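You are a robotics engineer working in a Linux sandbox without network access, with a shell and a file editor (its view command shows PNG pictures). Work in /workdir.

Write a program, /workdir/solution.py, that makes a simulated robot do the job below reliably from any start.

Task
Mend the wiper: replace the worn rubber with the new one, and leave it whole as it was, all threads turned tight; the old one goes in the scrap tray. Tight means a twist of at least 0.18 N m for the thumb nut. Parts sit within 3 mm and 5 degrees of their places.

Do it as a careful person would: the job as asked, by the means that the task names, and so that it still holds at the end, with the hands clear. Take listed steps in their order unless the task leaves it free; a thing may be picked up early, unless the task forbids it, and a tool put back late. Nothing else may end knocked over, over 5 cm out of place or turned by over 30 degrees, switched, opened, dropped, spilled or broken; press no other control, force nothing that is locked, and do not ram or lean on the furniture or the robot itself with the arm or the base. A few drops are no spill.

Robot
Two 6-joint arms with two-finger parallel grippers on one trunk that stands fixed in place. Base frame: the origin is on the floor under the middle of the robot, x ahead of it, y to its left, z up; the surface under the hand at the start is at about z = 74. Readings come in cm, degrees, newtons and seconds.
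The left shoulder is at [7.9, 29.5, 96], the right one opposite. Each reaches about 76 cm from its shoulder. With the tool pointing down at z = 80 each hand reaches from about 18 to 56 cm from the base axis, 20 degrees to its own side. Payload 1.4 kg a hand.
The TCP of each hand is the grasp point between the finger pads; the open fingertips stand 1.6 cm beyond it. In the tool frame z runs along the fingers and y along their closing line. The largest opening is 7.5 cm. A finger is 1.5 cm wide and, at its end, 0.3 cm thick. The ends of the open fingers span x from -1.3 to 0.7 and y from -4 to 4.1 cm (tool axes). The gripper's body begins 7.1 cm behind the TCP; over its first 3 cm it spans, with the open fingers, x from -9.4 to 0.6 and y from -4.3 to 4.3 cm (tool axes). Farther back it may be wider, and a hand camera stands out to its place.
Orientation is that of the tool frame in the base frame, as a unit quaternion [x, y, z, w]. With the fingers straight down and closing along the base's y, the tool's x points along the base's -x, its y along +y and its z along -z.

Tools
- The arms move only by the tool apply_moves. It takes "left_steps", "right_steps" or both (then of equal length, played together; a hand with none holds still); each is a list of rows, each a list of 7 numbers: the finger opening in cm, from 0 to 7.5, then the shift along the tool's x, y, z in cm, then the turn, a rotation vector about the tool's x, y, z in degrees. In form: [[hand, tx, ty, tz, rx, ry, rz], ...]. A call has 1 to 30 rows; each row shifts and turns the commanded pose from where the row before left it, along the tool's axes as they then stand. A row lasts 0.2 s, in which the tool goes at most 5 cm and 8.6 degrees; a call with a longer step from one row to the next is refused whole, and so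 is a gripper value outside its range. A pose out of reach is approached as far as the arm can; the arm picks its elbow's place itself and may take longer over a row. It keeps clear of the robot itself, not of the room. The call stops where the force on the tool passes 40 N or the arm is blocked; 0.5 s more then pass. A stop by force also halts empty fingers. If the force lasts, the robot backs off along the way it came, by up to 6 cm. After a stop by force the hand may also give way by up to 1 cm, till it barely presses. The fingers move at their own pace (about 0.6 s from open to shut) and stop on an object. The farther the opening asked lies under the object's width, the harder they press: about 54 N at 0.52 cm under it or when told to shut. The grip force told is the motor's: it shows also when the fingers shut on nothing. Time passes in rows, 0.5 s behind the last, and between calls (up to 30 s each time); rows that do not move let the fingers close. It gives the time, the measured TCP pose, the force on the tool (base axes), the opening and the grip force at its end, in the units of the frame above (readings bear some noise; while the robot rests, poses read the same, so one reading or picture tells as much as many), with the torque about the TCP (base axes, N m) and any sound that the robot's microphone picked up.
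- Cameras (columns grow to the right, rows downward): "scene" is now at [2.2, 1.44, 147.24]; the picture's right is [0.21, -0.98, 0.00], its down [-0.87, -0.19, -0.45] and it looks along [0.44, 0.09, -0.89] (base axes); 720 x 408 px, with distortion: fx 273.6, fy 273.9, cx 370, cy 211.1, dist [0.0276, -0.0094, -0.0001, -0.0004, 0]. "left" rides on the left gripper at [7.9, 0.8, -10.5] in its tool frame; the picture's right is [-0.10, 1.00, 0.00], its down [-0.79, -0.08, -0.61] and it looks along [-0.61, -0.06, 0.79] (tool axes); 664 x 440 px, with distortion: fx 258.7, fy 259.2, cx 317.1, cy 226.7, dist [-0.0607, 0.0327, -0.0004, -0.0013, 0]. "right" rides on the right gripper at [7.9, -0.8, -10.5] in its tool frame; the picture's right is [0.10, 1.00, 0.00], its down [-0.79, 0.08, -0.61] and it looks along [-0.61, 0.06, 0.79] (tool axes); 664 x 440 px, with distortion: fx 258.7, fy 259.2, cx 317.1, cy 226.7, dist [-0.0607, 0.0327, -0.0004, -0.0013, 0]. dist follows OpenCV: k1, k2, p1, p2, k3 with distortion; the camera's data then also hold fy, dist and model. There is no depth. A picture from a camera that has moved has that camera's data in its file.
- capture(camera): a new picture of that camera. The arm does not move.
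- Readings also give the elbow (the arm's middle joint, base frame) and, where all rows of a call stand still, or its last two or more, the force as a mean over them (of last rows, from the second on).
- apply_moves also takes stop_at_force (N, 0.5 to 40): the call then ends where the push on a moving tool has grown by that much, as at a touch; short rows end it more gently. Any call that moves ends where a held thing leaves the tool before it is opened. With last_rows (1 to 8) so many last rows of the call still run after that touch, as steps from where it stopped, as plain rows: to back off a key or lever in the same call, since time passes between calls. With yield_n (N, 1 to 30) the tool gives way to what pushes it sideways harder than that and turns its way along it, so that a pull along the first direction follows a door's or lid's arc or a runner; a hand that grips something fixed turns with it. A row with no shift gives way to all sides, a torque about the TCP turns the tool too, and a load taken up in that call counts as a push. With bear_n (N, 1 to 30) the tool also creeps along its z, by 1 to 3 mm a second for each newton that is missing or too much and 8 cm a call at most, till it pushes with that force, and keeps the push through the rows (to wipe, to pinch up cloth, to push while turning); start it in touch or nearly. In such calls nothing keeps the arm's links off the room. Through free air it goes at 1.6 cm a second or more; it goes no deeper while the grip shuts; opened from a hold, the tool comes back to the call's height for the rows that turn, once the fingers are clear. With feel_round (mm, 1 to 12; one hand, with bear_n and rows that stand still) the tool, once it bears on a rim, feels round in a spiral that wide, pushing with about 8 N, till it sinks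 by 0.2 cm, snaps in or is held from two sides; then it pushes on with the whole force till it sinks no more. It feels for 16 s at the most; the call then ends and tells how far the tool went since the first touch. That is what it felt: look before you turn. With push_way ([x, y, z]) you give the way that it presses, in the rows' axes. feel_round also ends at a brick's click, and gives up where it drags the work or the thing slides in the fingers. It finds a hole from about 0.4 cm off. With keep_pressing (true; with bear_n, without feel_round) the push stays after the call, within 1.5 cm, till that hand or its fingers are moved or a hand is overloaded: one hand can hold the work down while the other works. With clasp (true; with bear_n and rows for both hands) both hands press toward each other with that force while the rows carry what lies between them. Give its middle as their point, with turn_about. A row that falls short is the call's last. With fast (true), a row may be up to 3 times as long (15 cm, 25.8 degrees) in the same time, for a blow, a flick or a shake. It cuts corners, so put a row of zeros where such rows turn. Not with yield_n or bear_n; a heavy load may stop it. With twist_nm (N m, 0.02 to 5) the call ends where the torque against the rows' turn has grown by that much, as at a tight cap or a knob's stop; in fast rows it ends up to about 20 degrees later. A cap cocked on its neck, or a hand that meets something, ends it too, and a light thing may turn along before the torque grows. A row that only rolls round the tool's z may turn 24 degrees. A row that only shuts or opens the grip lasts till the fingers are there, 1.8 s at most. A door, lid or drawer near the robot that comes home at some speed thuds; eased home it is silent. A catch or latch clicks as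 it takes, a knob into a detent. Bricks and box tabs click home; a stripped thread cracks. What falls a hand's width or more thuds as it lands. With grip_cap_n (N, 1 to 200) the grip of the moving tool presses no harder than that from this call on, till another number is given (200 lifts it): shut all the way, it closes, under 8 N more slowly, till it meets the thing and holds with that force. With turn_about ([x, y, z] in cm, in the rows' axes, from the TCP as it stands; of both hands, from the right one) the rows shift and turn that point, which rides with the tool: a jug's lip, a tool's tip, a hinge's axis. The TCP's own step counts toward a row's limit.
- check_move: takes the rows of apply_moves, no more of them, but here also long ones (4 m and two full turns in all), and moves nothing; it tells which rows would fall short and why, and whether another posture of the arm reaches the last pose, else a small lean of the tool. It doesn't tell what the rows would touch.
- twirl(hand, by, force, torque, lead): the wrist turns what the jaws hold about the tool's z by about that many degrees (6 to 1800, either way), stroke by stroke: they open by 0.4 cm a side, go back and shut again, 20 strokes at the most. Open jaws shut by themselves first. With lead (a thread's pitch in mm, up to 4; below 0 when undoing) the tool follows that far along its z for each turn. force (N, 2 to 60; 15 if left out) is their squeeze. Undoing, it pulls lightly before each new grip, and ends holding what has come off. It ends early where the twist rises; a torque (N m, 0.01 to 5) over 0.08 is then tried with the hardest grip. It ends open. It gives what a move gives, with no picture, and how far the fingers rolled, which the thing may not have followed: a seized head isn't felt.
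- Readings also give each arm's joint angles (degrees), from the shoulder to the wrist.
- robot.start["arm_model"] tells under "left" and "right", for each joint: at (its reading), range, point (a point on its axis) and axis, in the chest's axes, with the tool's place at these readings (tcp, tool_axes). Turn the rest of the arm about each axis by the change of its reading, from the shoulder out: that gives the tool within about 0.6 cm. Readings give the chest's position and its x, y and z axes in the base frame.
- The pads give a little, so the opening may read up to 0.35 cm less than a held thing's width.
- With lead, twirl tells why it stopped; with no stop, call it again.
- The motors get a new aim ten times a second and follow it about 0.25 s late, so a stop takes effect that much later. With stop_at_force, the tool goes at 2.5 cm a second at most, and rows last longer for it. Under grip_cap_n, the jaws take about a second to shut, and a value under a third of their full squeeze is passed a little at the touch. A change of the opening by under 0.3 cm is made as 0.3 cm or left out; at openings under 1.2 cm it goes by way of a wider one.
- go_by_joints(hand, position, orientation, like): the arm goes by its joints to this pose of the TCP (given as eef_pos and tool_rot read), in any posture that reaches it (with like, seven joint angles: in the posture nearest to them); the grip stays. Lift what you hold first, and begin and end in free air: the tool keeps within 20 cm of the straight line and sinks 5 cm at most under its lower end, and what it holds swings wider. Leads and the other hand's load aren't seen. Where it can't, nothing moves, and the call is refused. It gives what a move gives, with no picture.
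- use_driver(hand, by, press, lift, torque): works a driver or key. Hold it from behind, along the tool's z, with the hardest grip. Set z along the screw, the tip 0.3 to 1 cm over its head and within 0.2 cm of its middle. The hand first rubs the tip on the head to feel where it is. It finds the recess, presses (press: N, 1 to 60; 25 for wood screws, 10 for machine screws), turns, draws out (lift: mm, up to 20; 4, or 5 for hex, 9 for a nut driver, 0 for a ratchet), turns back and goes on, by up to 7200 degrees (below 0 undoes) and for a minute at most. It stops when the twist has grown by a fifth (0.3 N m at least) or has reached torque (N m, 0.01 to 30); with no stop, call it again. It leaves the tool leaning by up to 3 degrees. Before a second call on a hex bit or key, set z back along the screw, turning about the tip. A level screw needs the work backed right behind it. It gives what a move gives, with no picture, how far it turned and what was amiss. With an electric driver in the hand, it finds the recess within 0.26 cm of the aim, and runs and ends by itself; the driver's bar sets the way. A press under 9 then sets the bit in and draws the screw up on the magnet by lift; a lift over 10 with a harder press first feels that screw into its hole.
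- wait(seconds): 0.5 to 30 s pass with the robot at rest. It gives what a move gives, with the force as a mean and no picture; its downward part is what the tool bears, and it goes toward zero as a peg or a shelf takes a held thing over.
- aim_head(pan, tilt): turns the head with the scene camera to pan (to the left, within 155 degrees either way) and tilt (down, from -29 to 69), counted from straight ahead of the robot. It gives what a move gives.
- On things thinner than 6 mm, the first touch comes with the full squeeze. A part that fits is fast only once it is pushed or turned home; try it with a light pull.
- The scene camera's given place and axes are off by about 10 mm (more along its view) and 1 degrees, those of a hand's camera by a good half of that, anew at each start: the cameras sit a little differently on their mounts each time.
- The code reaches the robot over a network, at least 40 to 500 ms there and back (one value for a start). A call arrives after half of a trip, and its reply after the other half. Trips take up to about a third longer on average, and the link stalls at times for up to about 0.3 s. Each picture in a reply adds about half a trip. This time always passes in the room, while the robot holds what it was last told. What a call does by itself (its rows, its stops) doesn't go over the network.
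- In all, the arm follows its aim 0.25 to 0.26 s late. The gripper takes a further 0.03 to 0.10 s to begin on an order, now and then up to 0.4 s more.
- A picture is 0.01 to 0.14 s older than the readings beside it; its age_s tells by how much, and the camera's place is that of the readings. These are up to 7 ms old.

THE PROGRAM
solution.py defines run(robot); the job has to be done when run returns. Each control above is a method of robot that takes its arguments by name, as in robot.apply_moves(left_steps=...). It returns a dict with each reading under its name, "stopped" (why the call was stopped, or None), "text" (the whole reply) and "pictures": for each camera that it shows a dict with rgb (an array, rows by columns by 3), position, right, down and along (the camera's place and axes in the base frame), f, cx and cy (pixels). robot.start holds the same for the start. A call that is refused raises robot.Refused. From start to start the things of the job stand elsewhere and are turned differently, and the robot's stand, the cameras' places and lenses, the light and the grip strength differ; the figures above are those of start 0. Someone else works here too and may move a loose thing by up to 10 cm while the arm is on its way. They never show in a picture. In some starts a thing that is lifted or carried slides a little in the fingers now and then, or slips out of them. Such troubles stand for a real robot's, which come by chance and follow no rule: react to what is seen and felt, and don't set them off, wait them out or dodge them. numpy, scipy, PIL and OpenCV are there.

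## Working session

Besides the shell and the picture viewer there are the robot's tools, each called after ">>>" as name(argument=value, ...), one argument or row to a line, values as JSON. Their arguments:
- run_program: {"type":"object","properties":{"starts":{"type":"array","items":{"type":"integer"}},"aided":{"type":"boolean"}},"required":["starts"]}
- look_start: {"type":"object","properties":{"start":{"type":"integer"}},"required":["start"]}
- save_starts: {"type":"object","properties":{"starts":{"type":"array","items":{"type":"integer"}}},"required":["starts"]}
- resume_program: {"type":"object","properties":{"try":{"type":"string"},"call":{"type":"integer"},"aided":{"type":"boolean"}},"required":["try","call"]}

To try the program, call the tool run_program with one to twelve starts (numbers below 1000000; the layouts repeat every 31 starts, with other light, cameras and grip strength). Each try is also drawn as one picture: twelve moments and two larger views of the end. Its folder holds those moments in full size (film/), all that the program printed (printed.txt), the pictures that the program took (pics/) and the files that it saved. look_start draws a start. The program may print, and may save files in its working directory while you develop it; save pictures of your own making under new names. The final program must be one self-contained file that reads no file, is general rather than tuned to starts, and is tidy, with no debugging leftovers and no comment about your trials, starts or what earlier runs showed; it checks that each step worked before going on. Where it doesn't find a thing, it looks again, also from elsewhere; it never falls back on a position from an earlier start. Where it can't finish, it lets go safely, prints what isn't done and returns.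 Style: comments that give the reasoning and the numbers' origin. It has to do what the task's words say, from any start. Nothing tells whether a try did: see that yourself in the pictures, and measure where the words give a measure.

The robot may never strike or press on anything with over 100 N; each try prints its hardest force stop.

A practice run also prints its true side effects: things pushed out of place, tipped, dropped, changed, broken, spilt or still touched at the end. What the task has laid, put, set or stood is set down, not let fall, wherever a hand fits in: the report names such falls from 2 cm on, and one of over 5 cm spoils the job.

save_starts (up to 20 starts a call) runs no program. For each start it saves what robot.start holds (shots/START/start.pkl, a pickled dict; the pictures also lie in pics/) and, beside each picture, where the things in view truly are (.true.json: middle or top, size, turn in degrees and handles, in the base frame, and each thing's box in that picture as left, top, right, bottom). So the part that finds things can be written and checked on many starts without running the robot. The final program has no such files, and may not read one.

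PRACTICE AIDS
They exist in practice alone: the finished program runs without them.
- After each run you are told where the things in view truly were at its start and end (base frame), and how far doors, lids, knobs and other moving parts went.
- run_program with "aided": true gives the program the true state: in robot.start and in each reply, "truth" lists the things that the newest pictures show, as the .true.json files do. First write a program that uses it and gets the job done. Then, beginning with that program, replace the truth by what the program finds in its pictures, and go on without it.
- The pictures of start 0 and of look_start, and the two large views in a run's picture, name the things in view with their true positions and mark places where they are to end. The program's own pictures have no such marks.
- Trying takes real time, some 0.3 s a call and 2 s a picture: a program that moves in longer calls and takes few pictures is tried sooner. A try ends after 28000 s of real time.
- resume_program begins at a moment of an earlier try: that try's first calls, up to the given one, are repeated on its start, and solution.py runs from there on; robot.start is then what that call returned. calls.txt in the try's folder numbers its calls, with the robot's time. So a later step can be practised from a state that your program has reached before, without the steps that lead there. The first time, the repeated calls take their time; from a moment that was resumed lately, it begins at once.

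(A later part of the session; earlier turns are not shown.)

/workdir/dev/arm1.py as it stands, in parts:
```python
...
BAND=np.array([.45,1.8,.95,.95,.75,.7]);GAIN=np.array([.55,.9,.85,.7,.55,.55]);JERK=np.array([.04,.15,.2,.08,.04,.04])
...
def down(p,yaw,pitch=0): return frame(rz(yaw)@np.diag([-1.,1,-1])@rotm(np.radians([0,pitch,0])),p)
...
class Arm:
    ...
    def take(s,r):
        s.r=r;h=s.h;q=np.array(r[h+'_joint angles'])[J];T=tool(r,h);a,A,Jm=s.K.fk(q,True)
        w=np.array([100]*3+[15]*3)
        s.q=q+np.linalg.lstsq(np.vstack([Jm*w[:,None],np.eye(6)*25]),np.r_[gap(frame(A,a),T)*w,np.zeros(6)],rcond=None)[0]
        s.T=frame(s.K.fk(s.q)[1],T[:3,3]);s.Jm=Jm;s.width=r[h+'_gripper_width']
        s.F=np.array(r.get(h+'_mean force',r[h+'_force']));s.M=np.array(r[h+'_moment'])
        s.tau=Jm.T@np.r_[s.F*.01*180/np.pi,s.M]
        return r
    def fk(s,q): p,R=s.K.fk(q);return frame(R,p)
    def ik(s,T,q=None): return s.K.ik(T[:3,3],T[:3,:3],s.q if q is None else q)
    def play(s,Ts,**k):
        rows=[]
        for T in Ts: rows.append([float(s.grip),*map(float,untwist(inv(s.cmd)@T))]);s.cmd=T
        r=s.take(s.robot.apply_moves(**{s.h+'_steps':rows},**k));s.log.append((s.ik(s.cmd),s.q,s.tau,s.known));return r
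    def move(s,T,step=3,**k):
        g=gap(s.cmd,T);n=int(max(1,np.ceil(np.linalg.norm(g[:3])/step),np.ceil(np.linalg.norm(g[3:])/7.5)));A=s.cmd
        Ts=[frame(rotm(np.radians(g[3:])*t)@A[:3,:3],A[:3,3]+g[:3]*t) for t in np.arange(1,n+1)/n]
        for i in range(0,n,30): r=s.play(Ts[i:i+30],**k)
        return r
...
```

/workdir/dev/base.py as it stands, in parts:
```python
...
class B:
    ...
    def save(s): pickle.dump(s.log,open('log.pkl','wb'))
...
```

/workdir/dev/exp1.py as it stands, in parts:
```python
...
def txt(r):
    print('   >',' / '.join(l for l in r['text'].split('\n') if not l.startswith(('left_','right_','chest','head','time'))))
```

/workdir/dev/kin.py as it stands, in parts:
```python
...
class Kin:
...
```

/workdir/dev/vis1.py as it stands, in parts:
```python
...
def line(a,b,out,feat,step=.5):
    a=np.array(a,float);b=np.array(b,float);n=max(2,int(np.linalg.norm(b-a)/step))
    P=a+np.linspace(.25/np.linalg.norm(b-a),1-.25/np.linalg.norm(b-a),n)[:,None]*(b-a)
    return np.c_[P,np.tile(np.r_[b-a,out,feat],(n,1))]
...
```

View /workdir/start0/pics/000_scene.png

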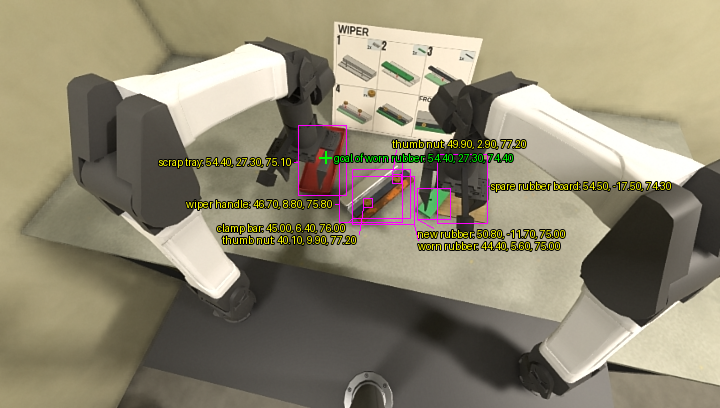

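```bash
cd /workdir; ls runs/011_start10 runs/011_start10/*/; cat runs/011_start10/printed.txt | cut -c1-400 | tail -30; cat dev/fingerfit.py dev/fingerfit2.py
```

```text
runs/011_start10:
calls.txt
film
film.png
pics
printed.txt
solution.py

runs/011_start10/film/:
00_0s.png
01_5s.png
02_17s.png
03_23s.png
04_29s.png
05_41s.png
06_47s.png
07_59s.png
08_65s.png
09_71s.png
10_138s.png
11_140s.png

runs/011_start10/pics/:
000_left.json
000_left.png
000_right.json
000_right.png
000_scene.json
000_scene.png
005_right.json
005_right.png
036_right.json
036_right.png
067_right.json
067_right.png
077_right.json
077_right.png
080_right.json
080_right.png
082_right.json
082_right.png
084_right.json
084_right.png
086_right.json
086_right.png
089_right.json
089_right.png
091_right.json
091_right.png
  see [-0.42 -0.52 -0.02  0.3   0.89 -2.85] 0.90
25
  see [ 0.21 -0.04 -0.    0.2   0.33 -0.14] 0.90
25
  see [ 0.01  0.08 -0.05 -0.09  1.33 -0.01] 0.95
8
  see [ 0.09 -0.06  0.03  0.03  0.16 -0.06] 0.94
at 74.5 p [37.43 -7.59 78.36] cmd-p [ 0.16  0.13  0.11  0.19 -0.27  0.  ] F [-1.2  0.7 -0.5] [-0.03  0.02 -0.03] w 4.5 0.0 None
[ 5.92 -0.06  4.44]
   > fingers rolled: -91.0 / strokes: 3 / stopped: the grip shut on nothing
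tw 129.2 p [38.12 -7.41 79.86] cmd-p [-0.53 -0.05 -1.39  3.74 -1.01 81.65] F [0.18 0.11 0.42] [-0.01  0.01 -0.02] w 0.0 1.7 the grip shut on nothing
   T; wiper [40.6, -1.1, 75.8] y-91 t0; clamp [37.6, -1.0, 76.0] y-91 t0; thumb [37.7, 5.0, 77.2] y-91 t0; thumb [37.5, -7.0, 77.3] y-16 t0; worn  [36.7, -1.0, 75.0] y-91 t0
   > fingers rolled: 0.0 / strokes: 0 / stopped: the jaws are shut, and hold nothing
tw 131.4 p [38.12 -7.42 79.85] cmd-p [-0.53 -0.04 -1.38  3.75 -1.01 81.66] F [0.01 0.12 0.4 ] [ 0.    0.02 -0.01] w 0.0 1.3 the jaws are shut, and hold nothing
   T; wiper [40.6, -1.1, 75.8] y-91 t0; clamp [37.6, -1.0, 76.0] y-91 t0; thumb [37.7, 5.0, 77.2] y-91 t0; thumb [37.5, -7.0, 77.3] y-16 t0; worn  [36.7, -1.0, 75.0] y-91 t0
   > fingers rolled: 0.0 / strokes: 0 / stopped: the jaws are shut, and hold nothing
tw 133.6 p [38.12 -7.42 79.84] cmd-p [-0.53 -0.04 -1.37  3.74 -1.   81.66] F [0.04 0.16 0.5 ] [-0.01 -0.01  0.01] w 0.0 0.9 the jaws are shut, and hold nothing
   T; wiper [40.6, -1.1, 75.8] y-91 t0; clamp [37.6, -1.0, 76.0] y-91 t0; thumb [37.7, 5.0, 77.2] y-91 t0; thumb [37.5, -7.0, 77.3] y-16 t0; worn  [36.7, -1.0, 75.0] y-91 t0
   > fingers rolled: 0.0 / strokes: 0 / stopped: the jaws are shut, and hold nothing
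tw 135.8 p [38.11 -7.42 79.84] cmd-p [-0.52 -0.04 -1.37  3.75 -1.01 81.66] F [-0.04  0.26  0.26] [-0.03  0.02  0.02] w 0.0 1.7 the jaws are shut, and hold nothing
   T; wiper [40.6, -1.1, 75.8] y-91 t0; clamp [37.6, -1.0, 76.0] y-91 t0; thumb [37.7, 5.0, 77.2] y-91 t0; thumb [37.5, -7.0, 77.3] y-16 t0; worn  [36.7, -1.0, 75.0] y-91 t0
   > fingers rolled: 0.0 / strokes: 0 / stopped: the jaws are shut, and hold nothing
tw 138.0 p [38.11 -7.43 79.83] cmd-p [-0.52 -0.03 -1.36  3.77 -1.01 81.66] F [0.13 0.41 0.44] [-0.01  0.02  0.02] w 0.0 1.2 the jaws are shut, and hold nothing
   T; wiper [40.6, -1.1, 75.8] y-91 t0; clamp [37.6, -1.0, 76.0] y-91 t0; thumb [37.7, 5.0, 77.2] y-91 t0; thumb [37.5, -7.0, 77.3] y-16 t0; worn  [36.7, -1.0, 75.0] y-91 t0
   > fingers rolled: 0.0 / strokes: 0 / stopped: the jaws are shut, and hold nothing
tw 140.2 p [38.11 -7.43 79.83] cmd-p [-0.52 -0.03 -1.36  3.77 -1.01 81.66] F [0.02 0.17 0.36] [-0.03  0.06  0.01] w 0.0 1.5 the jaws are shut, and hold nothing
   T; wiper [40.6, -1.1, 75.8] y-91 t0; clamp [37.6, -1.0, 76.0] y-91 t0; thumb [37.7, 5.0, 77.2] y-91 t0; thumb [37.5, -7.0, 77.3] y-16 t0; worn  [36.7, -1.0, 75.0] y-91 t0
dict_keys(['stopped', 'text', 'time_s', 'left_eef_pos', 'left_tool_rot', 'left_force', 'left_mean force', 'left_moment', 'left_gripper_width', 'left_finger_force', 'left_joint angles', 'left_elbow', 'right_eef_pos', 'right_tool_rot', 'right_force', 'right_mean force', 'right_moment', 'right_gripper_width', 'right_finger_force', 'right_joint angles', 'right_elbow', 'chest position', 'chest axes', '
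import sys; sys.path.insert(0,'dev')
from vis0 import *; import pickle
np.set_printoptions(suppress=True,linewidth=200,precision=3)
from scipy.optimize import least_squares
V=[];C=[]
for s in range(40):
    d=pickle.load(open(f'shots/{s}/start.pkl','rb'))
    for h in('left','right'):
        v=View(d['pictures'][h]);V.append(v);C.append(inv(tool(d,h))@v.T);v.hand=h;v.s=s
def back(disp):
    r=V[0].ray(np.array([disp])/2+[110,150+3])[0]@C[0][:3,:3].T;o=C[0][:3,3]
    return o+r*(.6-o[0])/r[0]
inner=[[-3.9,3.75,-2.7],[-1.3,3.75,0],[-.1,3.75,1.6],[.6,3.77,1.6],[.6,4.,1.6]]
Fp=np.array(inner+[back((600,130)),back((740,242)),back((810,345))])
Fm=np.array(list(np.array(inner)*[1,-1,1])+[back((225,160)),back((100,283)),back((52,340))])
F=np.array([Fp,Fm]);print(F)
NS=[10,6,4,2,8,10,8]
def samples(F):
    P=[];D=[];S=[]
    for f,sg in zip(F,(1,-1)):
        for a,b,n in zip(f[:-1],f[1:],NS):
            t=np.linspace(.15,.85,n)[:,None] if n>2 else np.array([[.4],[.6]])
            P.append(a+t*(b-a));D.append(np.tile(b-a,(n,1)));S+=[sg]*n
    return np.vstack(P),np.vstack(D),np.array(S)
def proj(v,T,P,D,S):
    uv=v.px(ap(T,P));t=v.px(ap(T,P+.01*D))-uv;t/=np.linalg.norm(t,axis=1)[:,None]
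    return uv,np.c_[t[:,1],-t[:,0]]*S[:,None]
def coarse(v,T,P,D,S):
    L=cv2.GaussianBlur(np.log(v.img.max(2)+10),(0,0),1.5)
    g=np.stack(np.meshgrid(np.arange(-2,2.01,.12),np.arange(-2,2.01,.12),np.arange(-2.4,2.41,.3)),-1).reshape(-1,3)
    _,n=proj(v,T,P,D,S);uv=v.px(ap(T,P)[None]+g[:,None])
    sm=lambda u:cv2.remap(L,u[...,0].astype(np.float32),u[...,1].astype(np.float32),1,borderMode=1)
    sc=np.clip(sm(uv+2.5*n)-sm(uv-2.5*n),-.3,.5).mean(1)
    return frame(p=g[sc.argmax()])@T
P,D,S=samples(F)
T0=[inv(c) for c in C]
X=np.array([untwist(coarse(v,T,P,D,S)@inv(T)) for v,T in zip(V,T0)])
free=np.ones_like(F,bool);free[:,:3,1]=False
Fi=F.copy()
for it,reach in enumerate([8,5,3,3,2,2,2,2]):
    P,D,S=samples(F);nf=free.sum();N=len(V)
    H=np.zeros((nf+6*N,)*2);g=np.zeros(nf+6*N);res=[]
    for k,v in enumerate(V):
        T=twist(X[k])@T0[k];uv,n=proj(v,T,P,D,S)
        d,ok,b=find_edges(v,v.img,uv,n,reach,-np.ones(3)/3,4)
        Jm=[]
        for j in np.argwhere(free):
            G=F.copy();G[tuple(j)]+=1e-3;Jm.append(((v.px(ap(T,samples(G)[0]))-uv)*n).sum(1)/1e-3)
        for j in range(6):
            x=X[k].copy();x[j]+=1e-3;Jm.append(((v.px(ap(twist(x)@T0[k],P))-uv)*n).sum(1)/1e-3)
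        Jm=np.array(Jm).T;sg=max(.3,reach/6);w=ok/(1+(d/sg)**2)/.5**2
        ix=np.r_[np.arange(nf),nf+6*k+np.arange(6)]
        H[np.ix_(ix,ix)]+=Jm.T@(Jm*w[:,None]);g[ix]+=Jm.T@(w*d);res.append(np.where(ok,d,np.nan))
    pw=np.r_[np.ones(nf)/.3**2,np.tile([1/.5**2]*3+[1/.5**2]*3,N)]
    H+=np.diag(pw);g-=pw*np.r_[(F-Fi)[free],X.ravel()]
    dx=np.linalg.solve(H,g);F[free]+=dx[:nf];X+=dx[nf:].reshape(-1,6)
    print(it,np.nanmedian(np.abs(res)),np.isnan(res).mean())
print(F.round(2).tolist());print(X[::2].mean(0),X[::2].std(0),X[1::2].mean(0),X[1::2].std(0),X.min(0),X.max(0))
print(np.nanmedian(res,0).round(1));print(np.nanmedian(np.abs(res),1).round(1))
print(np.sqrt(np.diag(np.linalg.inv(H)))[nf:nf+6])
pickle.dump((F,X),open('dev/finger.pkl','wb'))
from PIL import Image,ImageDraw
M=Image.new('RGB',(1760,880))
for k in range(2,6):
    v=V[k];im=Image.fromarray(((v.img/255)**.6*255).astype(np.uint8)).crop((110,150,550,370)).resize((880,440),Image.BICUBIC);dr=ImageDraw.Draw(im)
    for f in F:
        uv=(v.px(ap(twist(X[k])@T0[k],f))+.5-[110,150])*2
        dr.line([tuple(x) for x in uv],fill='red')
    M.paste(im,((k%2)*880,(k//2-1)*440))
M.save('/tmp/m.png')
import sys; sys.path.insert(0,'dev')
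from vis0 import *; import pickle
np.set_printoptions(suppress=True,linewidth=200,precision=3)
_,X=pickle.load(open('dev/finger.pkl','rb'))
V=[];T0=[]
for s in range(40):
    d=pickle.load(open(f'shots/{s}/start.pkl','rb'))
    for h in('left','right'):
        v=View(d['pictures'][h]);v.k=len(T0);v.wd=d[h+'_gripper_width'];V.append(v);T0.append(inv(v.T)@tool(d,h))
L=pickle.load(open('runs/004_start10/log.pkl','rb'))
for e in L:
    if e[0]=='cap' and 1<e[3]['right_gripper_width']<7:
        for rep in range(3):
            v=View(e[2]['pictures']['right']);v.k=21;v.wd=e[3]['right_gripper_width'];V.append(v);print(v.wd)
for h in(0,1):
    m=twist(np.mean([untwist(t) for t in T0[h::2]],0));print(untwist(inv(m)))
    for k in range(h,80,2): T0[k]=m
F=np.array([[-3.7,0,-2.85],[-1.7,0,.17],[-.45,0,1.6],[.5,.05,1.65],[.65,.22,1.55],[.75,.63,-1.35],[1.05,1.92,-5.15],[1.25,1.85,-5.8]])
NS=[10,6,4,2,8,10,4]
def samples(F,wd):
    P=[];D=[];S=[]
    for sg in (1,-1):
        f=(F+[0,wd/2,0])*[1,sg,1]
        for a,b,n in zip(f[:-1],f[1:],NS):
            t=np.linspace(.15,.85,n)[:,None] if n>2 else np.array([[.4],[.6]])
            P.append(a+t*(b-a));D.append(np.tile(b-a,(n,1)));S+=[sg]*n
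    return np.vstack(P),np.vstack(D),np.array(S)
def proj(v,T,P,D,S):
    uv=v.px(ap(T,P));t=v.px(ap(T,P+.01*D))-uv;t/=np.linalg.norm(t,axis=1)[:,None]
    return uv,np.c_[t[:,1],-t[:,0]]*S[:,None]
free=np.ones_like(F,bool);Fi=F.copy();sd=np.full(F.shape,.5);sd[:3,1]=.1
for it,reach in enumerate([5,3,3,2,2,2,2,2,2]):
    nf=free.sum();N=len(T0)
    H=np.zeros((nf+6*N,)*2);g=np.zeros(nf+6*N);res=[]
    for v in V:
        k=v.k;P,D,S=samples(F,v.wd)
        T=twist(X[k])@T0[k];uv,n=proj(v,T,P,D,S)
        d,ok,b=find_edges(v,v.img,uv,n,reach,-np.ones(3)/3,4)
        Jm=[]
        for j in np.argwhere(free):
            G=F.copy();G[tuple(j)]+=1e-3;Jm.append(((v.px(ap(T,samples(G,v.wd)[0]))-uv)*n).sum(1)/1e-3)
        for j in range(6):
            x=X[k].copy();x[j]+=1e-3;Jm.append(((v.px(ap(twist(x)@T0[k],P))-uv)*n).sum(1)/1e-3)
        Jm=np.array(Jm).T;sg=max(.3,reach/6);w=ok/(1+(d/sg)**2)/.3**2
        ix=np.r_[np.arange(nf),nf+6*k+np.arange(6)]
        H[np.ix_(ix,ix)]+=Jm.T@(Jm*w[:,None]);g[ix]+=Jm.T@(w*d);res.append(np.where(ok,d,np.nan))
    pw=np.r_[1/sd[free]**2,np.tile(1/np.array([.3,.3,.6,.45,.45,.45])**2,N)]
    H+=np.diag(pw);g-=pw*np.r_[(F-Fi)[free],X.ravel()]
    dx=np.linalg.solve(H,g);F[free]+=dx[:nf];X+=dx[nf:].reshape(-1,6)
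print(it,np.nanmedian(np.abs(res)),np.isnan(res).mean())
print(F.round(3).tolist());print(X[::2].mean(0),X[::2].std(0),X[1::2].mean(0),X[1::2].std(0),X.min(0),X.max(0),sep='\n')
print(np.nanmedian(res,0).round(1));print(np.nanmedian(np.abs(res),1).round(1)[-8:])
print(np.sqrt(np.diag(np.linalg.inv(H)))[:nf].reshape(-1,3).T)
pickle.dump((F,X,T0),open('dev/finger2.pkl','wb'))
```

```bash
cd /workdir; cat > solution.py <<'E'
import sys; sys.path.insert(0,'/workdir/dev')
from exp1 import *
def probe(A,tag):
    c=A.cmd;q=A.ik(c);a=BAND*2.+1;o=[]
    for sg in(1,-1,1,-1):
        A.play([A.fk(q+sg*a)]*5,fast=True);o.append(A.q-q)
    A.play([c],fast=True);o=np.array(o)
    print(tag,'q',q.round(0),'mid',-o.mean(0),'band',a-(o[0]+o[2]-o[1]-o[3])/4)
def gbj(A,T):
    r=A.take(A.robot.go_by_joints(hand=A.h,position=T[:3,3].tolist(),orientation=Rot.from_matrix(T[:3,:3]).as_quat().tolist()));A.cmd=T;return r
def run(robot):
    L=Arm(robot,'left');R=Arm(robot,'right')
    print(robot.check_move(right_steps=[[7.5,0,0,0,0,0,0]])['text'])
    print(robot.check_move(right_steps=[[7.5,-50,0,0,0,0,0]]))
    for A,s in((R,-1),(L,1)):
        T=down([30,s*12,82],-s*40)
        A.move(T);probe(A,'rows')
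        txt(gbj(A,T));probe(A,'gbj ')
        txt(gbj(A,T));probe(A,'gbj ')
        for p,y in(([30,s*6,82],-s*40),([30,s*6,82],-s*120),([30,s*6,82],s*40),([45,s*20,82],0),([25,s*30,82],0),([35,s*25,95],0)):
            A.move(down(p,y));probe(A,'rows')
        gbj(A,A.cmd);probe(A,'gbj ')
E
```

```text
(no output)
```

>>> run_program(
  starts=[10,3],
)

```text
start 10: the program ran to its end; ended at 176 s after 122 calls; force stops 0; side effects: none; picture: runs/012_start10/film.png
truly, at the start (base frame, cm): wiper handle middle [40.7, -1.1, 75.8], turned -90.0 degrees; new rubber middle [51.9, -28.2, 75.0], turned -125.0 degrees; clamp bar middle [37.7, -1.1, 76.0], turned -90.0 degrees; thumb nut middle [37.7, 4.9, 77.2], turned -90.0 degrees; thumb nut middle [37.7, -7.1, 77.2], turned -90.0 degrees; worn rubber middle [36.7, -1.1, 75.0], turned -90.0 degrees; scrap top [53.3, 24.6, 74.4], turned -79.0 degrees; spare rubber board middle [52.0, -22.3, 74.3], turned -94.0 degrees; scrap tray middle [53.3, 24.6, 75.1], turned -79.0 degrees
truly, at the end (base frame, cm): wiper handle middle [40.7, -1.1, 75.8], turned -90.0 degrees; new rubber middle [51.9, -28.2, 75.0], turned -125.0 degrees; clamp bar middle [37.7, -1.1, 76.0], turned -90.0 degrees; thumb nut middle [37.7, 4.9, 77.2], turned -90.0 degrees; thumb nut middle [37.7, -7.1, 77.2], turned -90.0 degrees; worn rubber middle [36.7, -1.1, 75.0], turned -90.0 degrees; scrap top [53.3, 24.6, 74.4], turned -79.0 degrees; spare rubber board middle [52.0, -22.3, 74.3], turned -94.0 degrees; scrap tray middle [53.3, 24.6, 75.1], turned -79.0 degrees
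eaches the last pose from here)', 'pictures': {}}
rows q [ 37.  25. 112.  43.  90.  -3.] mid [ 0.19  0.57  0.54 -0.87  0.09  0.03] band [ 0.26  0.45 -0.05  0.58  0.6   0.79]
   > 
gbj  q [ 37.  25. 112.  43.  90.  -3.] mid [-0.18  0.01 -0.14  0.41 -0.13 -0.31] band [ 0.51  0.67 -0.59  0.79  0.73  0.9 ]
   > 
gbj  q [ 37.  25. 112.  43.  90.  -3.] mid [-0.27  0.93 -1.43  0.65 -0.   -0.32] band [-0.1  -0.27  0.47  0.7   0.65  0.32]
rows q [ 44.  33. 100.  47.  90.   4.] mid [-0.3   1.31 -1.67  0.57  0.04 -0.21] band [-0.07  0.24  0.38  0.35  0.69  0.42]
rows q [ 52.  27. 109.  44.  90. -68.] mid [  6.71   2.15   6.     0.56  -5.9  -51.8 ] band [ 0.41 -2.37  3.75  0.58  8.45 -0.67]
rows q [ 38.  26. 111.  43.  90.  78.] mid [  4.28  20.17 -10.41   9.38  -7.33 -35.97] band [-0.26 -3.34  3.38  0.45  5.16 -0.77]
rows q [13. 45. 78. 57. 90. 13.] mid [ 19.34  41.55 -43.18  21.9    6.23 -23.5 ] band [-2.29 -3.88  2.63  1.87  2.58 -0.3 ]
rows q [ -0.   5. 139.  36.  90.  -0.] mid [ -3.29  46.76 -19.99   3.85  -1.76 -45.31] band [-4.01 -4.77  1.    4.88  4.72 -3.19]
rows q [ 9. 15. 95. 70. 90.  8.] mid [ 17.95  47.49 -23.96   6.45   3.59 -25.78] band [-2.04 -2.1   1.03  2.4   2.57 -0.43]
gbj  q [ 9. 15. 95. 70. 90.  8.] mid [-0.56  0.26 -0.08  0.14 -0.13 -0.49] band [ 0.51  0.06 -0.04  1.29  0.7   0.79]
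rows q [ 37.  25. 112.  43.  90.  -3.] mid [-0.16 -0.17  0.04  0.3   0.12 -0.16] band [0.16 0.08 0.82 0.07 0.82 0.63]
   > 
gbj  q [ 37.  25. 112.  43.  90.  -3.] mid [-0.1  -0.34  0.61 -0.09 -0.   -0.17] band [0.01 0.45 0.   0.45 0.76 0.48]
   > 
gbj  q [ 37.  25. 112.  43.  90.  -3.] mid [ 0.27 -0.78  0.37  0.62 -0.09  0.23] band [ 0.27  0.16 -0.03  0.58  0.93  0.72]
rows q [ 44.  33. 100.  47.  90.   4.] mid [ 0.19 -1.07  1.06  0.22 -0.04  0.08] band [0.07 0.41 0.54 0.18 0.76 0.5 ]
rows q [ 52.  27. 109.  44.  90. -68.] mid [ 0.08  0.85 -0.88  0.22 -0.02  0.07] band [0.19 0.11 0.54 0.39 0.85 0.62]
rows q [ 38.  26. 111.  43.  90.  78.] mid [ 0.29  0.8  -0.9   0.31 -0.08  0.41] band [0.46 0.22 0.6  0.21 0.78 0.86]
rows q [13. 45. 78. 57. 90. 13.] mid [ 0.06  0.55 -0.76  0.53  0.09 -0.03] band [0.03 0.23 0.45 0.32 0.8  0.61]
rows q [  0.   5. 139.  36.  90.   0.] mid [ 0.12  0.63 -0.2  -0.38  0.08  0.03] band [0.14 0.27 0.37 0.46 0.81 0.52]
rows q [ 9. 15. 95. 71. 90.  9.] mid [-0.14  0.16  0.33 -0.31 -0.16 -0.22] band [ 0.41  0.56 -0.13  0.83  0.91  0.8 ]
gbj  q [ 9. 15. 95. 71. 90.  9.] mid [ 0.33  0.79 -0.89  0.27 -0.11  0.22] band [0.32 0.17 0.51 0.63 0.82 0.74]

start 3: the program crashed; ended at 10 s after 9 calls; force stops 0; side effects: none; picture: runs/012_start3/film.png
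truly, at the start (base frame, cm): wiper handle middle [41.7, -9.3, 75.8], turned -52.0 degrees; new rubber middle [50.1, -38.6, 75.0], turned 51.0 degrees; clamp bar middle [39.3, -11.1, 76.0], turned -52.0 degrees; thumb nut middle [35.6, -6.4, 77.2], turned -52.0 degrees; thumb nut middle [43.0, -15.8, 77.2], turned -52.0 degrees; worn rubber middle [38.6, -11.7, 75.0], turned -52.0 degrees; scrap top [51.4, 15.1, 74.4], turned -90.0 degrees; spare rubber board middle [52.3, -33.4, 74.3], turned -90.0 degrees; scrap tray middle [51.4, 15.1, 75.1], turned -90.0 degrees
truly, at the end (base frame, cm): wiper handle middle [41.7, -9.3, 75.8], turned -52.0 degrees; new rubber middle [50.1, -38.6, 75.0], turned 51.0 degrees; clamp bar middle [39.3, -11.1, 76.0], turned -52.0 degrees; thumb nut middle [35.6, -6.4, 77.2], turned -52.0 degrees; thumb nut middle [43.0, -15.8, 77.2], turned -52.0 degrees; worn rubber middle [38.6, -11.7, 75.0], turned -52.0 degrees; scrap top [51.4, 15.1, 74.4], turned -90.0 degrees; spare rubber board middle [52.3, -33.4, 74.3], turned -90.0 degrees; scrap tray middle [51.4, 15.1, 75.1], turned -90.0 degrees; wiper leaflet middle [78.5, -7.5, 87.3], turned -90.0 degrees
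every row is in reach
{'stopped': None, 'text': 'right hand would fall short: row 1 (row 1: joint 4 at its end (1 is at the shoulder); short by 37.6 cm and 0.0 degrees; no clear posture reaches the last pose from here)', 'right hand would fall short': 'row 1 (row 1: joint 4 at its end (1 is at the shoulder); short by 37.6 cm and 0.0 degrees; no clear posture reaches the last pose from here)', 'pictures': {}}
rows q [ 37.  25. 112.  43.  90.  -3.] mid [2.06 4.52 1.91 3.07 3.01 1.68] band [0.22 0.3  0.71 0.11 0.05 0.96]
Traceback (most recent call last):
  File "solution.py", line 18, in run
    txt(gbj(A,T));probe(A,'gbj ')
        ~~~^^^^^
  File "solution.py", line 10, in gbj
    r=A.take(A.robot.go_by_joints(hand=A.h,position=T[:3,3].tolist(),orientation=Rot.from_matrix(T[:3,:3]).as_quat().tolist()));A.cmd=T;return r
             ~~~~~~~~~~~~~~~~~~~~^^^^^^^^^^^^^^^^^^^^^^^^^^^^^^^^^^^^^^^^^^^^^^^^^^^^^^^^^^^^^^^^^^^^^^^^^^^^^^^^^^^^^^^^^^^^^
Refused: it found no way there; nothing moved
```

```bash
cd /workdir; sed -n 22,40p runs/012_start10/calls.txt | cut -c1-250; echo; cat runs/012_start3/calls.txt | cut -c1-250
```

```text
22 27.4 s apply_moves
23 29.0 s apply_moves
24 30.6 s apply_moves
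25 32.2 s apply_moves
26 33.0 s apply_moves
27 34.3 s apply_moves
28 35.1 s apply_moves
29 36.7 s apply_moves
30 38.3 s apply_moves
31 39.9 s apply_moves
32 40.7 s apply_moves
33 45.5 s apply_moves
34 46.3 s apply_moves
35 47.9 s apply_moves
36 48.8 s apply_moves
37 50.4 s apply_moves
38 51.1 s apply_moves
39 53.1 s apply_moves
40 54.7 s apply_moves

1 0.1 s check_move
2 0.3 s check_move
3 2.6 s apply_moves
4 3.5 s apply_moves
5 5.2 s apply_moves
6 6.8 s apply_moves
7 8.5 s apply_moves
8 9.4 s apply_moves
```

View /workdir/runs/012_start10/film.png

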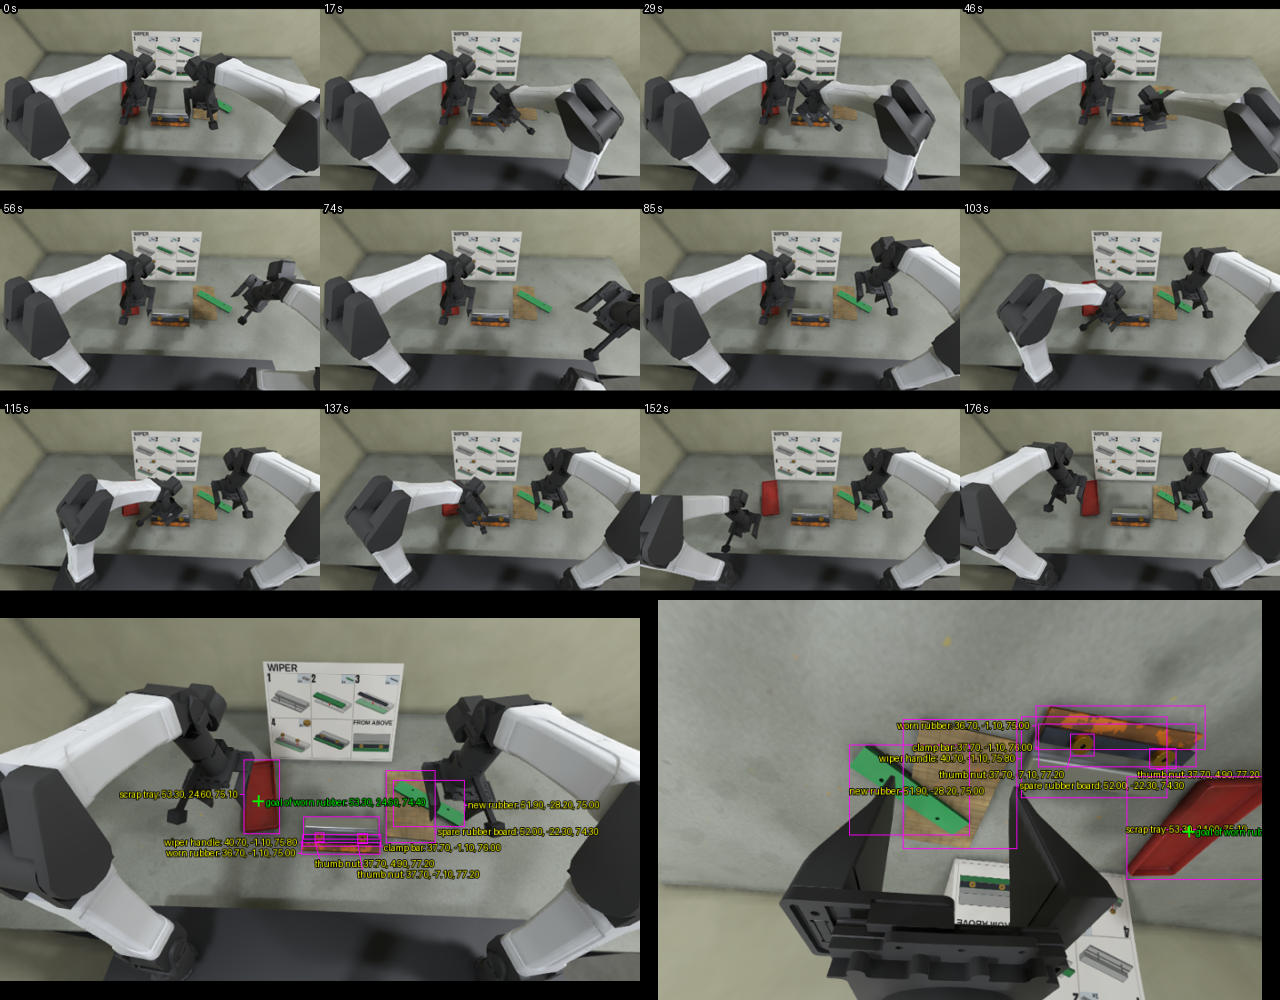

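```bash
cd /workdir; cat >> dev/exp1.py <<'E'
def gbj(A,T):
    r=A.take(A.robot.go_by_joints(hand=A.h,position=T[:3,3].tolist(),orientation=Rot.from_matrix(T[:3,:3]).as_quat().tolist()));A.cmd=T;return r
class Spy:
    def __init__(s,r): s.r=r;s.start=r.start;s.n=0
    def __getattr__(s,k):
        f=getattr(s.r,k)
        def g(**a):
            r=f(**a);s.n+=1
            t=[l for l in r['text'].split('\n') if not l.startswith(('left_','right_','chest','head','time'))]
            if k not in('capture','check_move') and any(t): print('   >',s.n,k,' / '.join(t))
            return r
        return g
E
cat > solution.py <<'E'
import sys; sys.path.insert(0,'/workdir/dev')
from exp1 import *
def run(robot):
    robot=Spy(robot)
    L=Arm(robot,'left');R=Arm(robot,'right');out={}
    gbj(L,down([28,30,93],0));gbj(R,down([28,-30,93],0))
    rng=np.random.default_rng(0)
    for A,s in((R,-1),(L,1)):
        log=[]
        for yaw in(40,110,-30):
            T=down([32,s*6,84],-s*yaw);A.move(T);q0=A.ik(T)
            # slow ramps of all joints together, one small step a call
            a=BAND+1.2
            for t in np.r_[np.linspace(0,1,6),np.linspace(1,-1,21)[1:],np.linspace(-1,1,21)[1:]]:
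                A.play([A.fk(q0+a*t)]*2);log.append((q0+a*t,A.q,A.tau))
        out[A.h]=log
        A.move(down([28,s*30,93],0))
    pickle.dump(out,open('log.pkl','wb'))
E
cat > dev/plot.py <<'E'
import numpy as np
from PIL import Image,ImageDraw
def plots(series,cols,w=290,h=220,fn='/tmp/m.png'):
    rows=(len(series)+cols-1)//cols;im=Image.new('RGB',(cols*w,rows*h),'white');d=ImageDraw.Draw(im)
    for k,(title,curves) in enumerate(series):
        ox,oy=k%cols*w,k//cols*h;P=np.vstack([np.c_[c[0],c[1]] for c in curves]);lo,hi=P.min(0),P.max(0);sp=np.maximum(hi-lo,1e-6)
        f=lambda x,y:(ox+10+(x-lo[0])/sp[0]*(w-20),oy+h-10-(y-lo[1])/sp[1]*(h-35))
        d.rectangle([ox,oy,ox+w-1,oy+h-1],outline='gray');d.text((ox+3,oy+2),'%s x %.1f..%.1f y %.2f..%.2f'%(title,lo[0],hi[0],lo[1],hi[1]),fill='black')
        if lo[1]<0<hi[1]: d.line([f(lo[0],0),f(hi[0],0)],fill='gray')
        for c,col in zip(curves,['blue','red','green','orange','purple','black']*9):
            p=[f(x,y) for x,y in zip(c[0],c[1])]
            if len(c)<3: d.line(p,fill=col)
            for x,y in p: d.ellipse([x-1,y-1,x+1,y+1],fill=col)
    im.save(fn)
E
```

```text
(no output)
```

>>> run_program(
  starts=[10],
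)

```text
start 10: the program ran to its end; ended at 298 s after 286 calls; force stops 0; side effects: none; picture: runs/013_start10/film.png
truly, at the start (base frame, cm): wiper handle middle [40.7, -1.1, 75.8], turned -90.0 degrees; new rubber middle [51.9, -28.2, 75.0], turned -125.0 degrees; clamp bar middle [37.7, -1.1, 76.0], turned -90.0 degrees; thumb nut middle [37.7, 4.9, 77.2], turned -90.0 degrees; thumb nut middle [37.7, -7.1, 77.2], turned -90.0 degrees; worn rubber middle [36.7, -1.1, 75.0], turned -90.0 degrees; scrap top [53.3, 24.6, 74.4], turned -79.0 degrees; spare rubber board middle [52.0, -22.3, 74.3], turned -94.0 degrees; scrap tray middle [53.3, 24.6, 75.1], turned -79.0 degrees
truly, at the end (base frame, cm): wiper handle middle [40.7, -1.1, 75.8], turned -90.0 degrees; new rubber middle [51.9, -28.2, 75.0], turned -125.0 degrees; clamp bar middle [37.7, -1.1, 76.0], turned -90.0 degrees; thumb nut middle [37.7, 4.9, 77.2], turned -90.0 degrees; thumb nut middle [37.7, -7.1, 77.2], turned -90.0 degrees; worn rubber middle [36.7, -1.1, 75.0], turned -90.0 degrees; scrap top [53.3, 24.6, 74.4], turned -79.0 degrees; spare rubber board middle [52.0, -22.3, 74.3], turned -94.0 degrees; scrap tray middle [53.3, 24.6, 75.1], turned -79.0 degrees
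left joints allow a turn about the tool's z of: [190.0, -50.0]
   > 258 apply_moves left joints allow a turn about the tool's z of: [190.0, -50.0]
   > 259 apply_moves left joints allow a turn about the tool's z of: [190.0, -50.0]
   > 260 apply_moves left joints allow a turn about the tool's z of: [190.0, -50.0]
   > 261 apply_moves left joints allow a turn about the tool's z of: [190.0, -50.0]
   > 262 apply_moves left joints allow a turn about the tool's z of: [190.0, -50.0]
   > 263 apply_moves left joints allow a turn about the tool's z of: [190.0, -50.0]
   > 264 apply_moves left joints allow a turn about the tool's z of: [190.0, -50.0]
   > 265 apply_moves left joints allow a turn about the tool's z of: [190.0, -50.0]
   > 266 apply_moves left joints allow a turn about the tool's z of: [190.0, -50.0]
   > 267 apply_moves left joints allow a turn about the tool's z of: [190.0, -50.0]
   > 268 apply_moves left joints allow a turn about the tool's z of: [190.0, -50.0]
   > 269 apply_moves left joints allow a turn about the tool's z of: [190.0, -50.0]
   > 270 apply_moves left joints allow a turn about the tool's z of: [190.0, -50.0]
   > 271 apply_moves left joints allow a turn about the tool's z of: [190.0, -50.0]
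   > 272 apply_moves left joints allow a turn about the tool's z of: [190.0, -50.0]
   > 273 apply_moves left joints allow a turn about the tool's z of: [190.0, -50.0]
   > 274 apply_moves left joints allow a turn about the tool's z of: [190.0, -50.0]
   > 275 apply_moves left joints allow a turn about the tool's z of: [190.0, -50.0]
   > 276 apply_moves left joints allow a turn about the tool's z of: [190.0, -50.0]
   > 277 apply_moves left joints allow a turn about the tool's z of: [190.0, -50.0]
   > 278 apply_moves left joints allow a turn about the tool's z of: [190.0, -50.0]
   > 279 apply_moves left joints allow a turn about the tool's z of: [190.0, -50.0]
   > 280 apply_moves left joints allow a turn about the tool's z of: [190.0, -50.0]
   > 281 apply_moves left joints allow a turn about the tool's z of: [190.0, -50.0]
   > 282 apply_moves left joints allow a turn about the tool's z of: [190.0, -50.0]
   > 283 apply_moves left joints allow a turn about the tool's z of: [190.0, -50.0]
   > 284 apply_moves left joints allow a turn about the tool's z of: [190.0, -40.0]
   > 285 apply_moves left joints allow a turn about the tool's z of: [190.0, -40.0]
   > 286 apply_moves left joints allow a turn about the tool's z of: [120.0, -120.0]
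```

```bash
cd /workdir; d=$(ls -d runs/* | tail -1); cat > /tmp/p.py <<E
import sys; sys.path.insert(0,'dev')
from plot import *; import pickle
o=pickle.load(open('$d/log.pkl','rb'));S=[]
for h in o:
    A=np.array(o[h]).reshape(3,-1,3,6)
    for k in range(2):
        for j in range(6): S.append(('%s%d j%d'%(h[0],k,j),[(A[k,:,1,j],A[k,:,0,j]-A[k,:,1,j])]))
plots(S,6,w=260)
E
python3 /tmp/p.py
```

```text
(no output)
```

View /tmp/m.png

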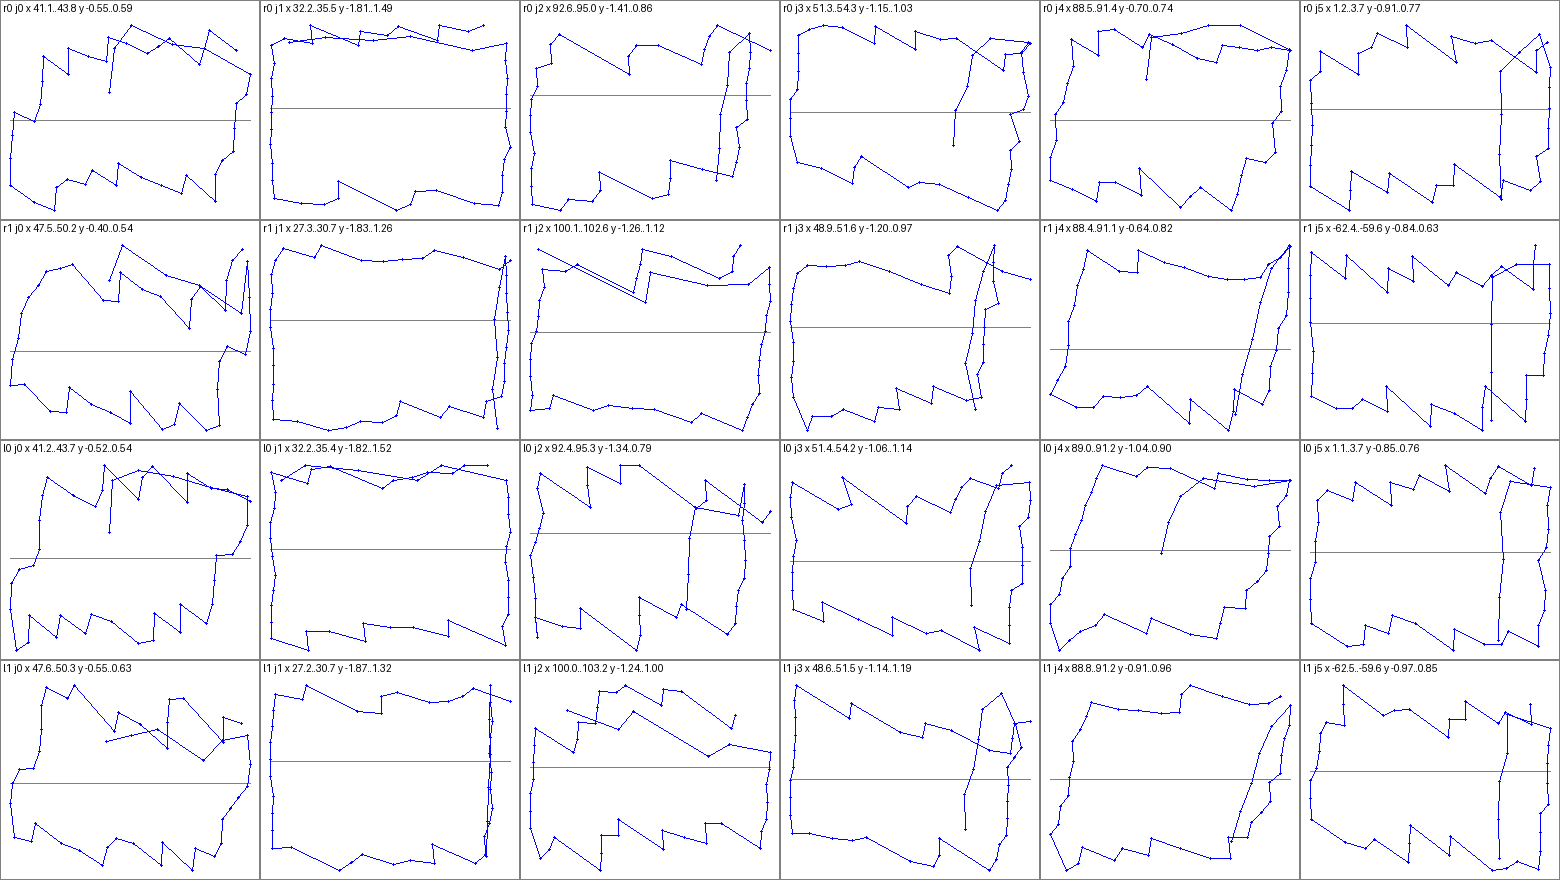

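```bash
cd /workdir; d=$(ls -d runs/* | tail -1); cat > /tmp/p.py <<E
import sys; sys.path.insert(0,'dev')
from plot import *; import pickle
from kin import *
np.set_printoptions(suppress=True,precision=2,linewidth=200)
o=pickle.load(open('$d/log.pkl','rb'));S=[]
st=pickle.load(open('shots/10/start.pkl','rb'))
for h in o:
    A=np.array(o[h]);e=A[:,0]-A[:,1]
    kp=[np.polyfit(e[:,j],A[:,2,j],1) for j in range(6)];print(h,np.array(kp).T,[round(np.std(A[:,2,j]-np.polyval(kp[j],e[:,j])),3) for j in range(6)])
    print(np.percentile(e,[3,12,25,75,88,97],axis=0))
    K=Kin(st,h);Jm=K.fk(A[0,1],True)[2];print(Jm)
    k=-np.array(kp)[:,0];Jf=Jm.copy();Jf[:3]*=.01*180/np.pi
    C=Jm@np.diag(1/k)@Jf.T;print('compliance cm/N, deg/Nm');print(np.round(C*1000)/1000*100)
print(st['arm_model']['right'])
E
python3 /tmp/p.py
```

```text
right [[-0.37 -0.28 -0.4   0.02  0.1  -0.06]
 [ 0.02  0.   -0.06 -0.03 -0.01 -0.  ]] [np.float64(0.182), np.float64(0.257), np.float64(0.347), np.float64(0.27), np.float64(0.101), np.float64(0.047)]
[[-0.54 -1.79 -1.28 -1.04 -0.8  -0.88]
 [-0.4  -1.62 -1.07 -0.88 -0.59 -0.76]
 [-0.3  -1.35 -0.94 -0.66 -0.39 -0.65]
 [ 0.39  1.05  0.59  0.72  0.57  0.42]
 [ 0.46  1.21  0.72  0.88  0.64  0.55]
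 [ 0.56  1.44  0.97  0.99  0.74  0.68]]
[[-0.41 -0.15 -0.44 -0.31  0.19 -0.05]
 [ 0.45 -0.14 -0.4  -0.28 -0.21  0.06]
 [ 0.   -0.57 -0.33  0.08 -0.01  0.  ]
 [ 0.   -0.67 -0.67 -0.67 -0.74 -0.01]
 [ 0.    0.74  0.74  0.74 -0.67  0.  ]
 [ 1.    0.    0.    0.    0.   -1.  ]]
compliance cm/N, deg/Nm
[[ -302.8  -285.4   124.4 -1024.3  1435.    -34. ]
 [ -285.4  -247.6   111.5 -1235.7  1025.     25. ]
 [  124.4   111.5    59.5   510.5  -572.     -0.6]
 [ -586.9  -708.    292.5 -3089.9  2246.2    14.9]
 [  822.2   587.3  -327.8  2246.2 -3528.6     1.5]
 [  -19.5    14.3    -0.4    14.9     1.5  1872.8]]
left [[-0.38 -0.3  -0.43  0.02  0.05 -0.05]
 [-0.01  0.02 -0.08 -0.04  0.   -0.01]] [np.float64(0.171), np.float64(0.257), np.float64(0.359), np.float64(0.273), np.float64(0.094), np.float64(0.047)]
[[-0.52 -1.76 -1.16 -1.01 -0.94 -0.94]
 [-0.43 -1.6  -1.02 -0.8  -0.83 -0.82]
 [-0.34 -1.32 -0.83 -0.62 -0.6  -0.66]
 [ 0.36  1.09  0.48  0.73  0.59  0.51]
 [ 0.46  1.31  0.66  0.94  0.74  0.61]
 [ 0.54  1.51  0.89  1.06  0.86  0.75]]
[[-0.41 -0.15 -0.44 -0.31  0.2  -0.05]
 [-0.45  0.14  0.4   0.28  0.21 -0.06]
 [-0.   -0.57 -0.33  0.08 -0.   -0.  ]
 [ 0.    0.67  0.67  0.67  0.74  0.  ]
 [ 0.    0.74  0.74  0.74 -0.67 -0.  ]
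 [-1.    0.   -0.    0.   -0.    1.  ]]
compliance cm/N, deg/Nm
[[ -240.7   190.6   100.8   590.5  1208.5    19. ]
 [  190.6  -204.1   -89.8 -1094.6  -590.4     7.6]
 [  100.8   -89.8    61.2  -417.6  -471.5    -0.1]
 [  338.3  -627.2  -239.3 -2899.3 -1076.4     7.2]
 [  692.4  -338.3  -270.1 -1076.4 -3106.9    -7.9]
 [   10.9     4.4    -0.1     7.2    -7.9  2122.3]]
{'at': [30.43, 14.12, 0.0, 93.71, 71.89, 90.24, 29.59], 'range': [[-148.0, 173.0], [-88.0, 118.0], [0.0, 0.0], [2.0, 175.0], [-88.0, 88.0], [2.0, 178.0], [-118.0, 118.0]], 'point': [[6.0, -30.0, -4.09], [7.72, -28.98, 0.0], [7.72, -28.98, 0.0], [13.28, -25.72, 25.6], [34.97, -12.98, 23.81], [38.41, -10.97, 16.43], [35.03, -12.97, 12.88]], 'axis': [[0.0, 0.0, 1.0], [-0.5064, 0.8623, 0.0], [0.0, 0.0, 0.0], [-0.5064, 0.8623, 0.0], [-0.5064, 0.8623, 0.0], [-0.8623, -0.5064, -0.0048], [0.0063, -0.0011, -1.0]], 'slides': [False, False, False, False, False, False, False], 'tcp': [30.71, -13.05, -0.24], 'tool_axes': [[-0.9999, -0.0146, -0.0062], [-0.0146, 0.9999, -0.0012], [0.0063, -0.0011, -1.0]]}
```

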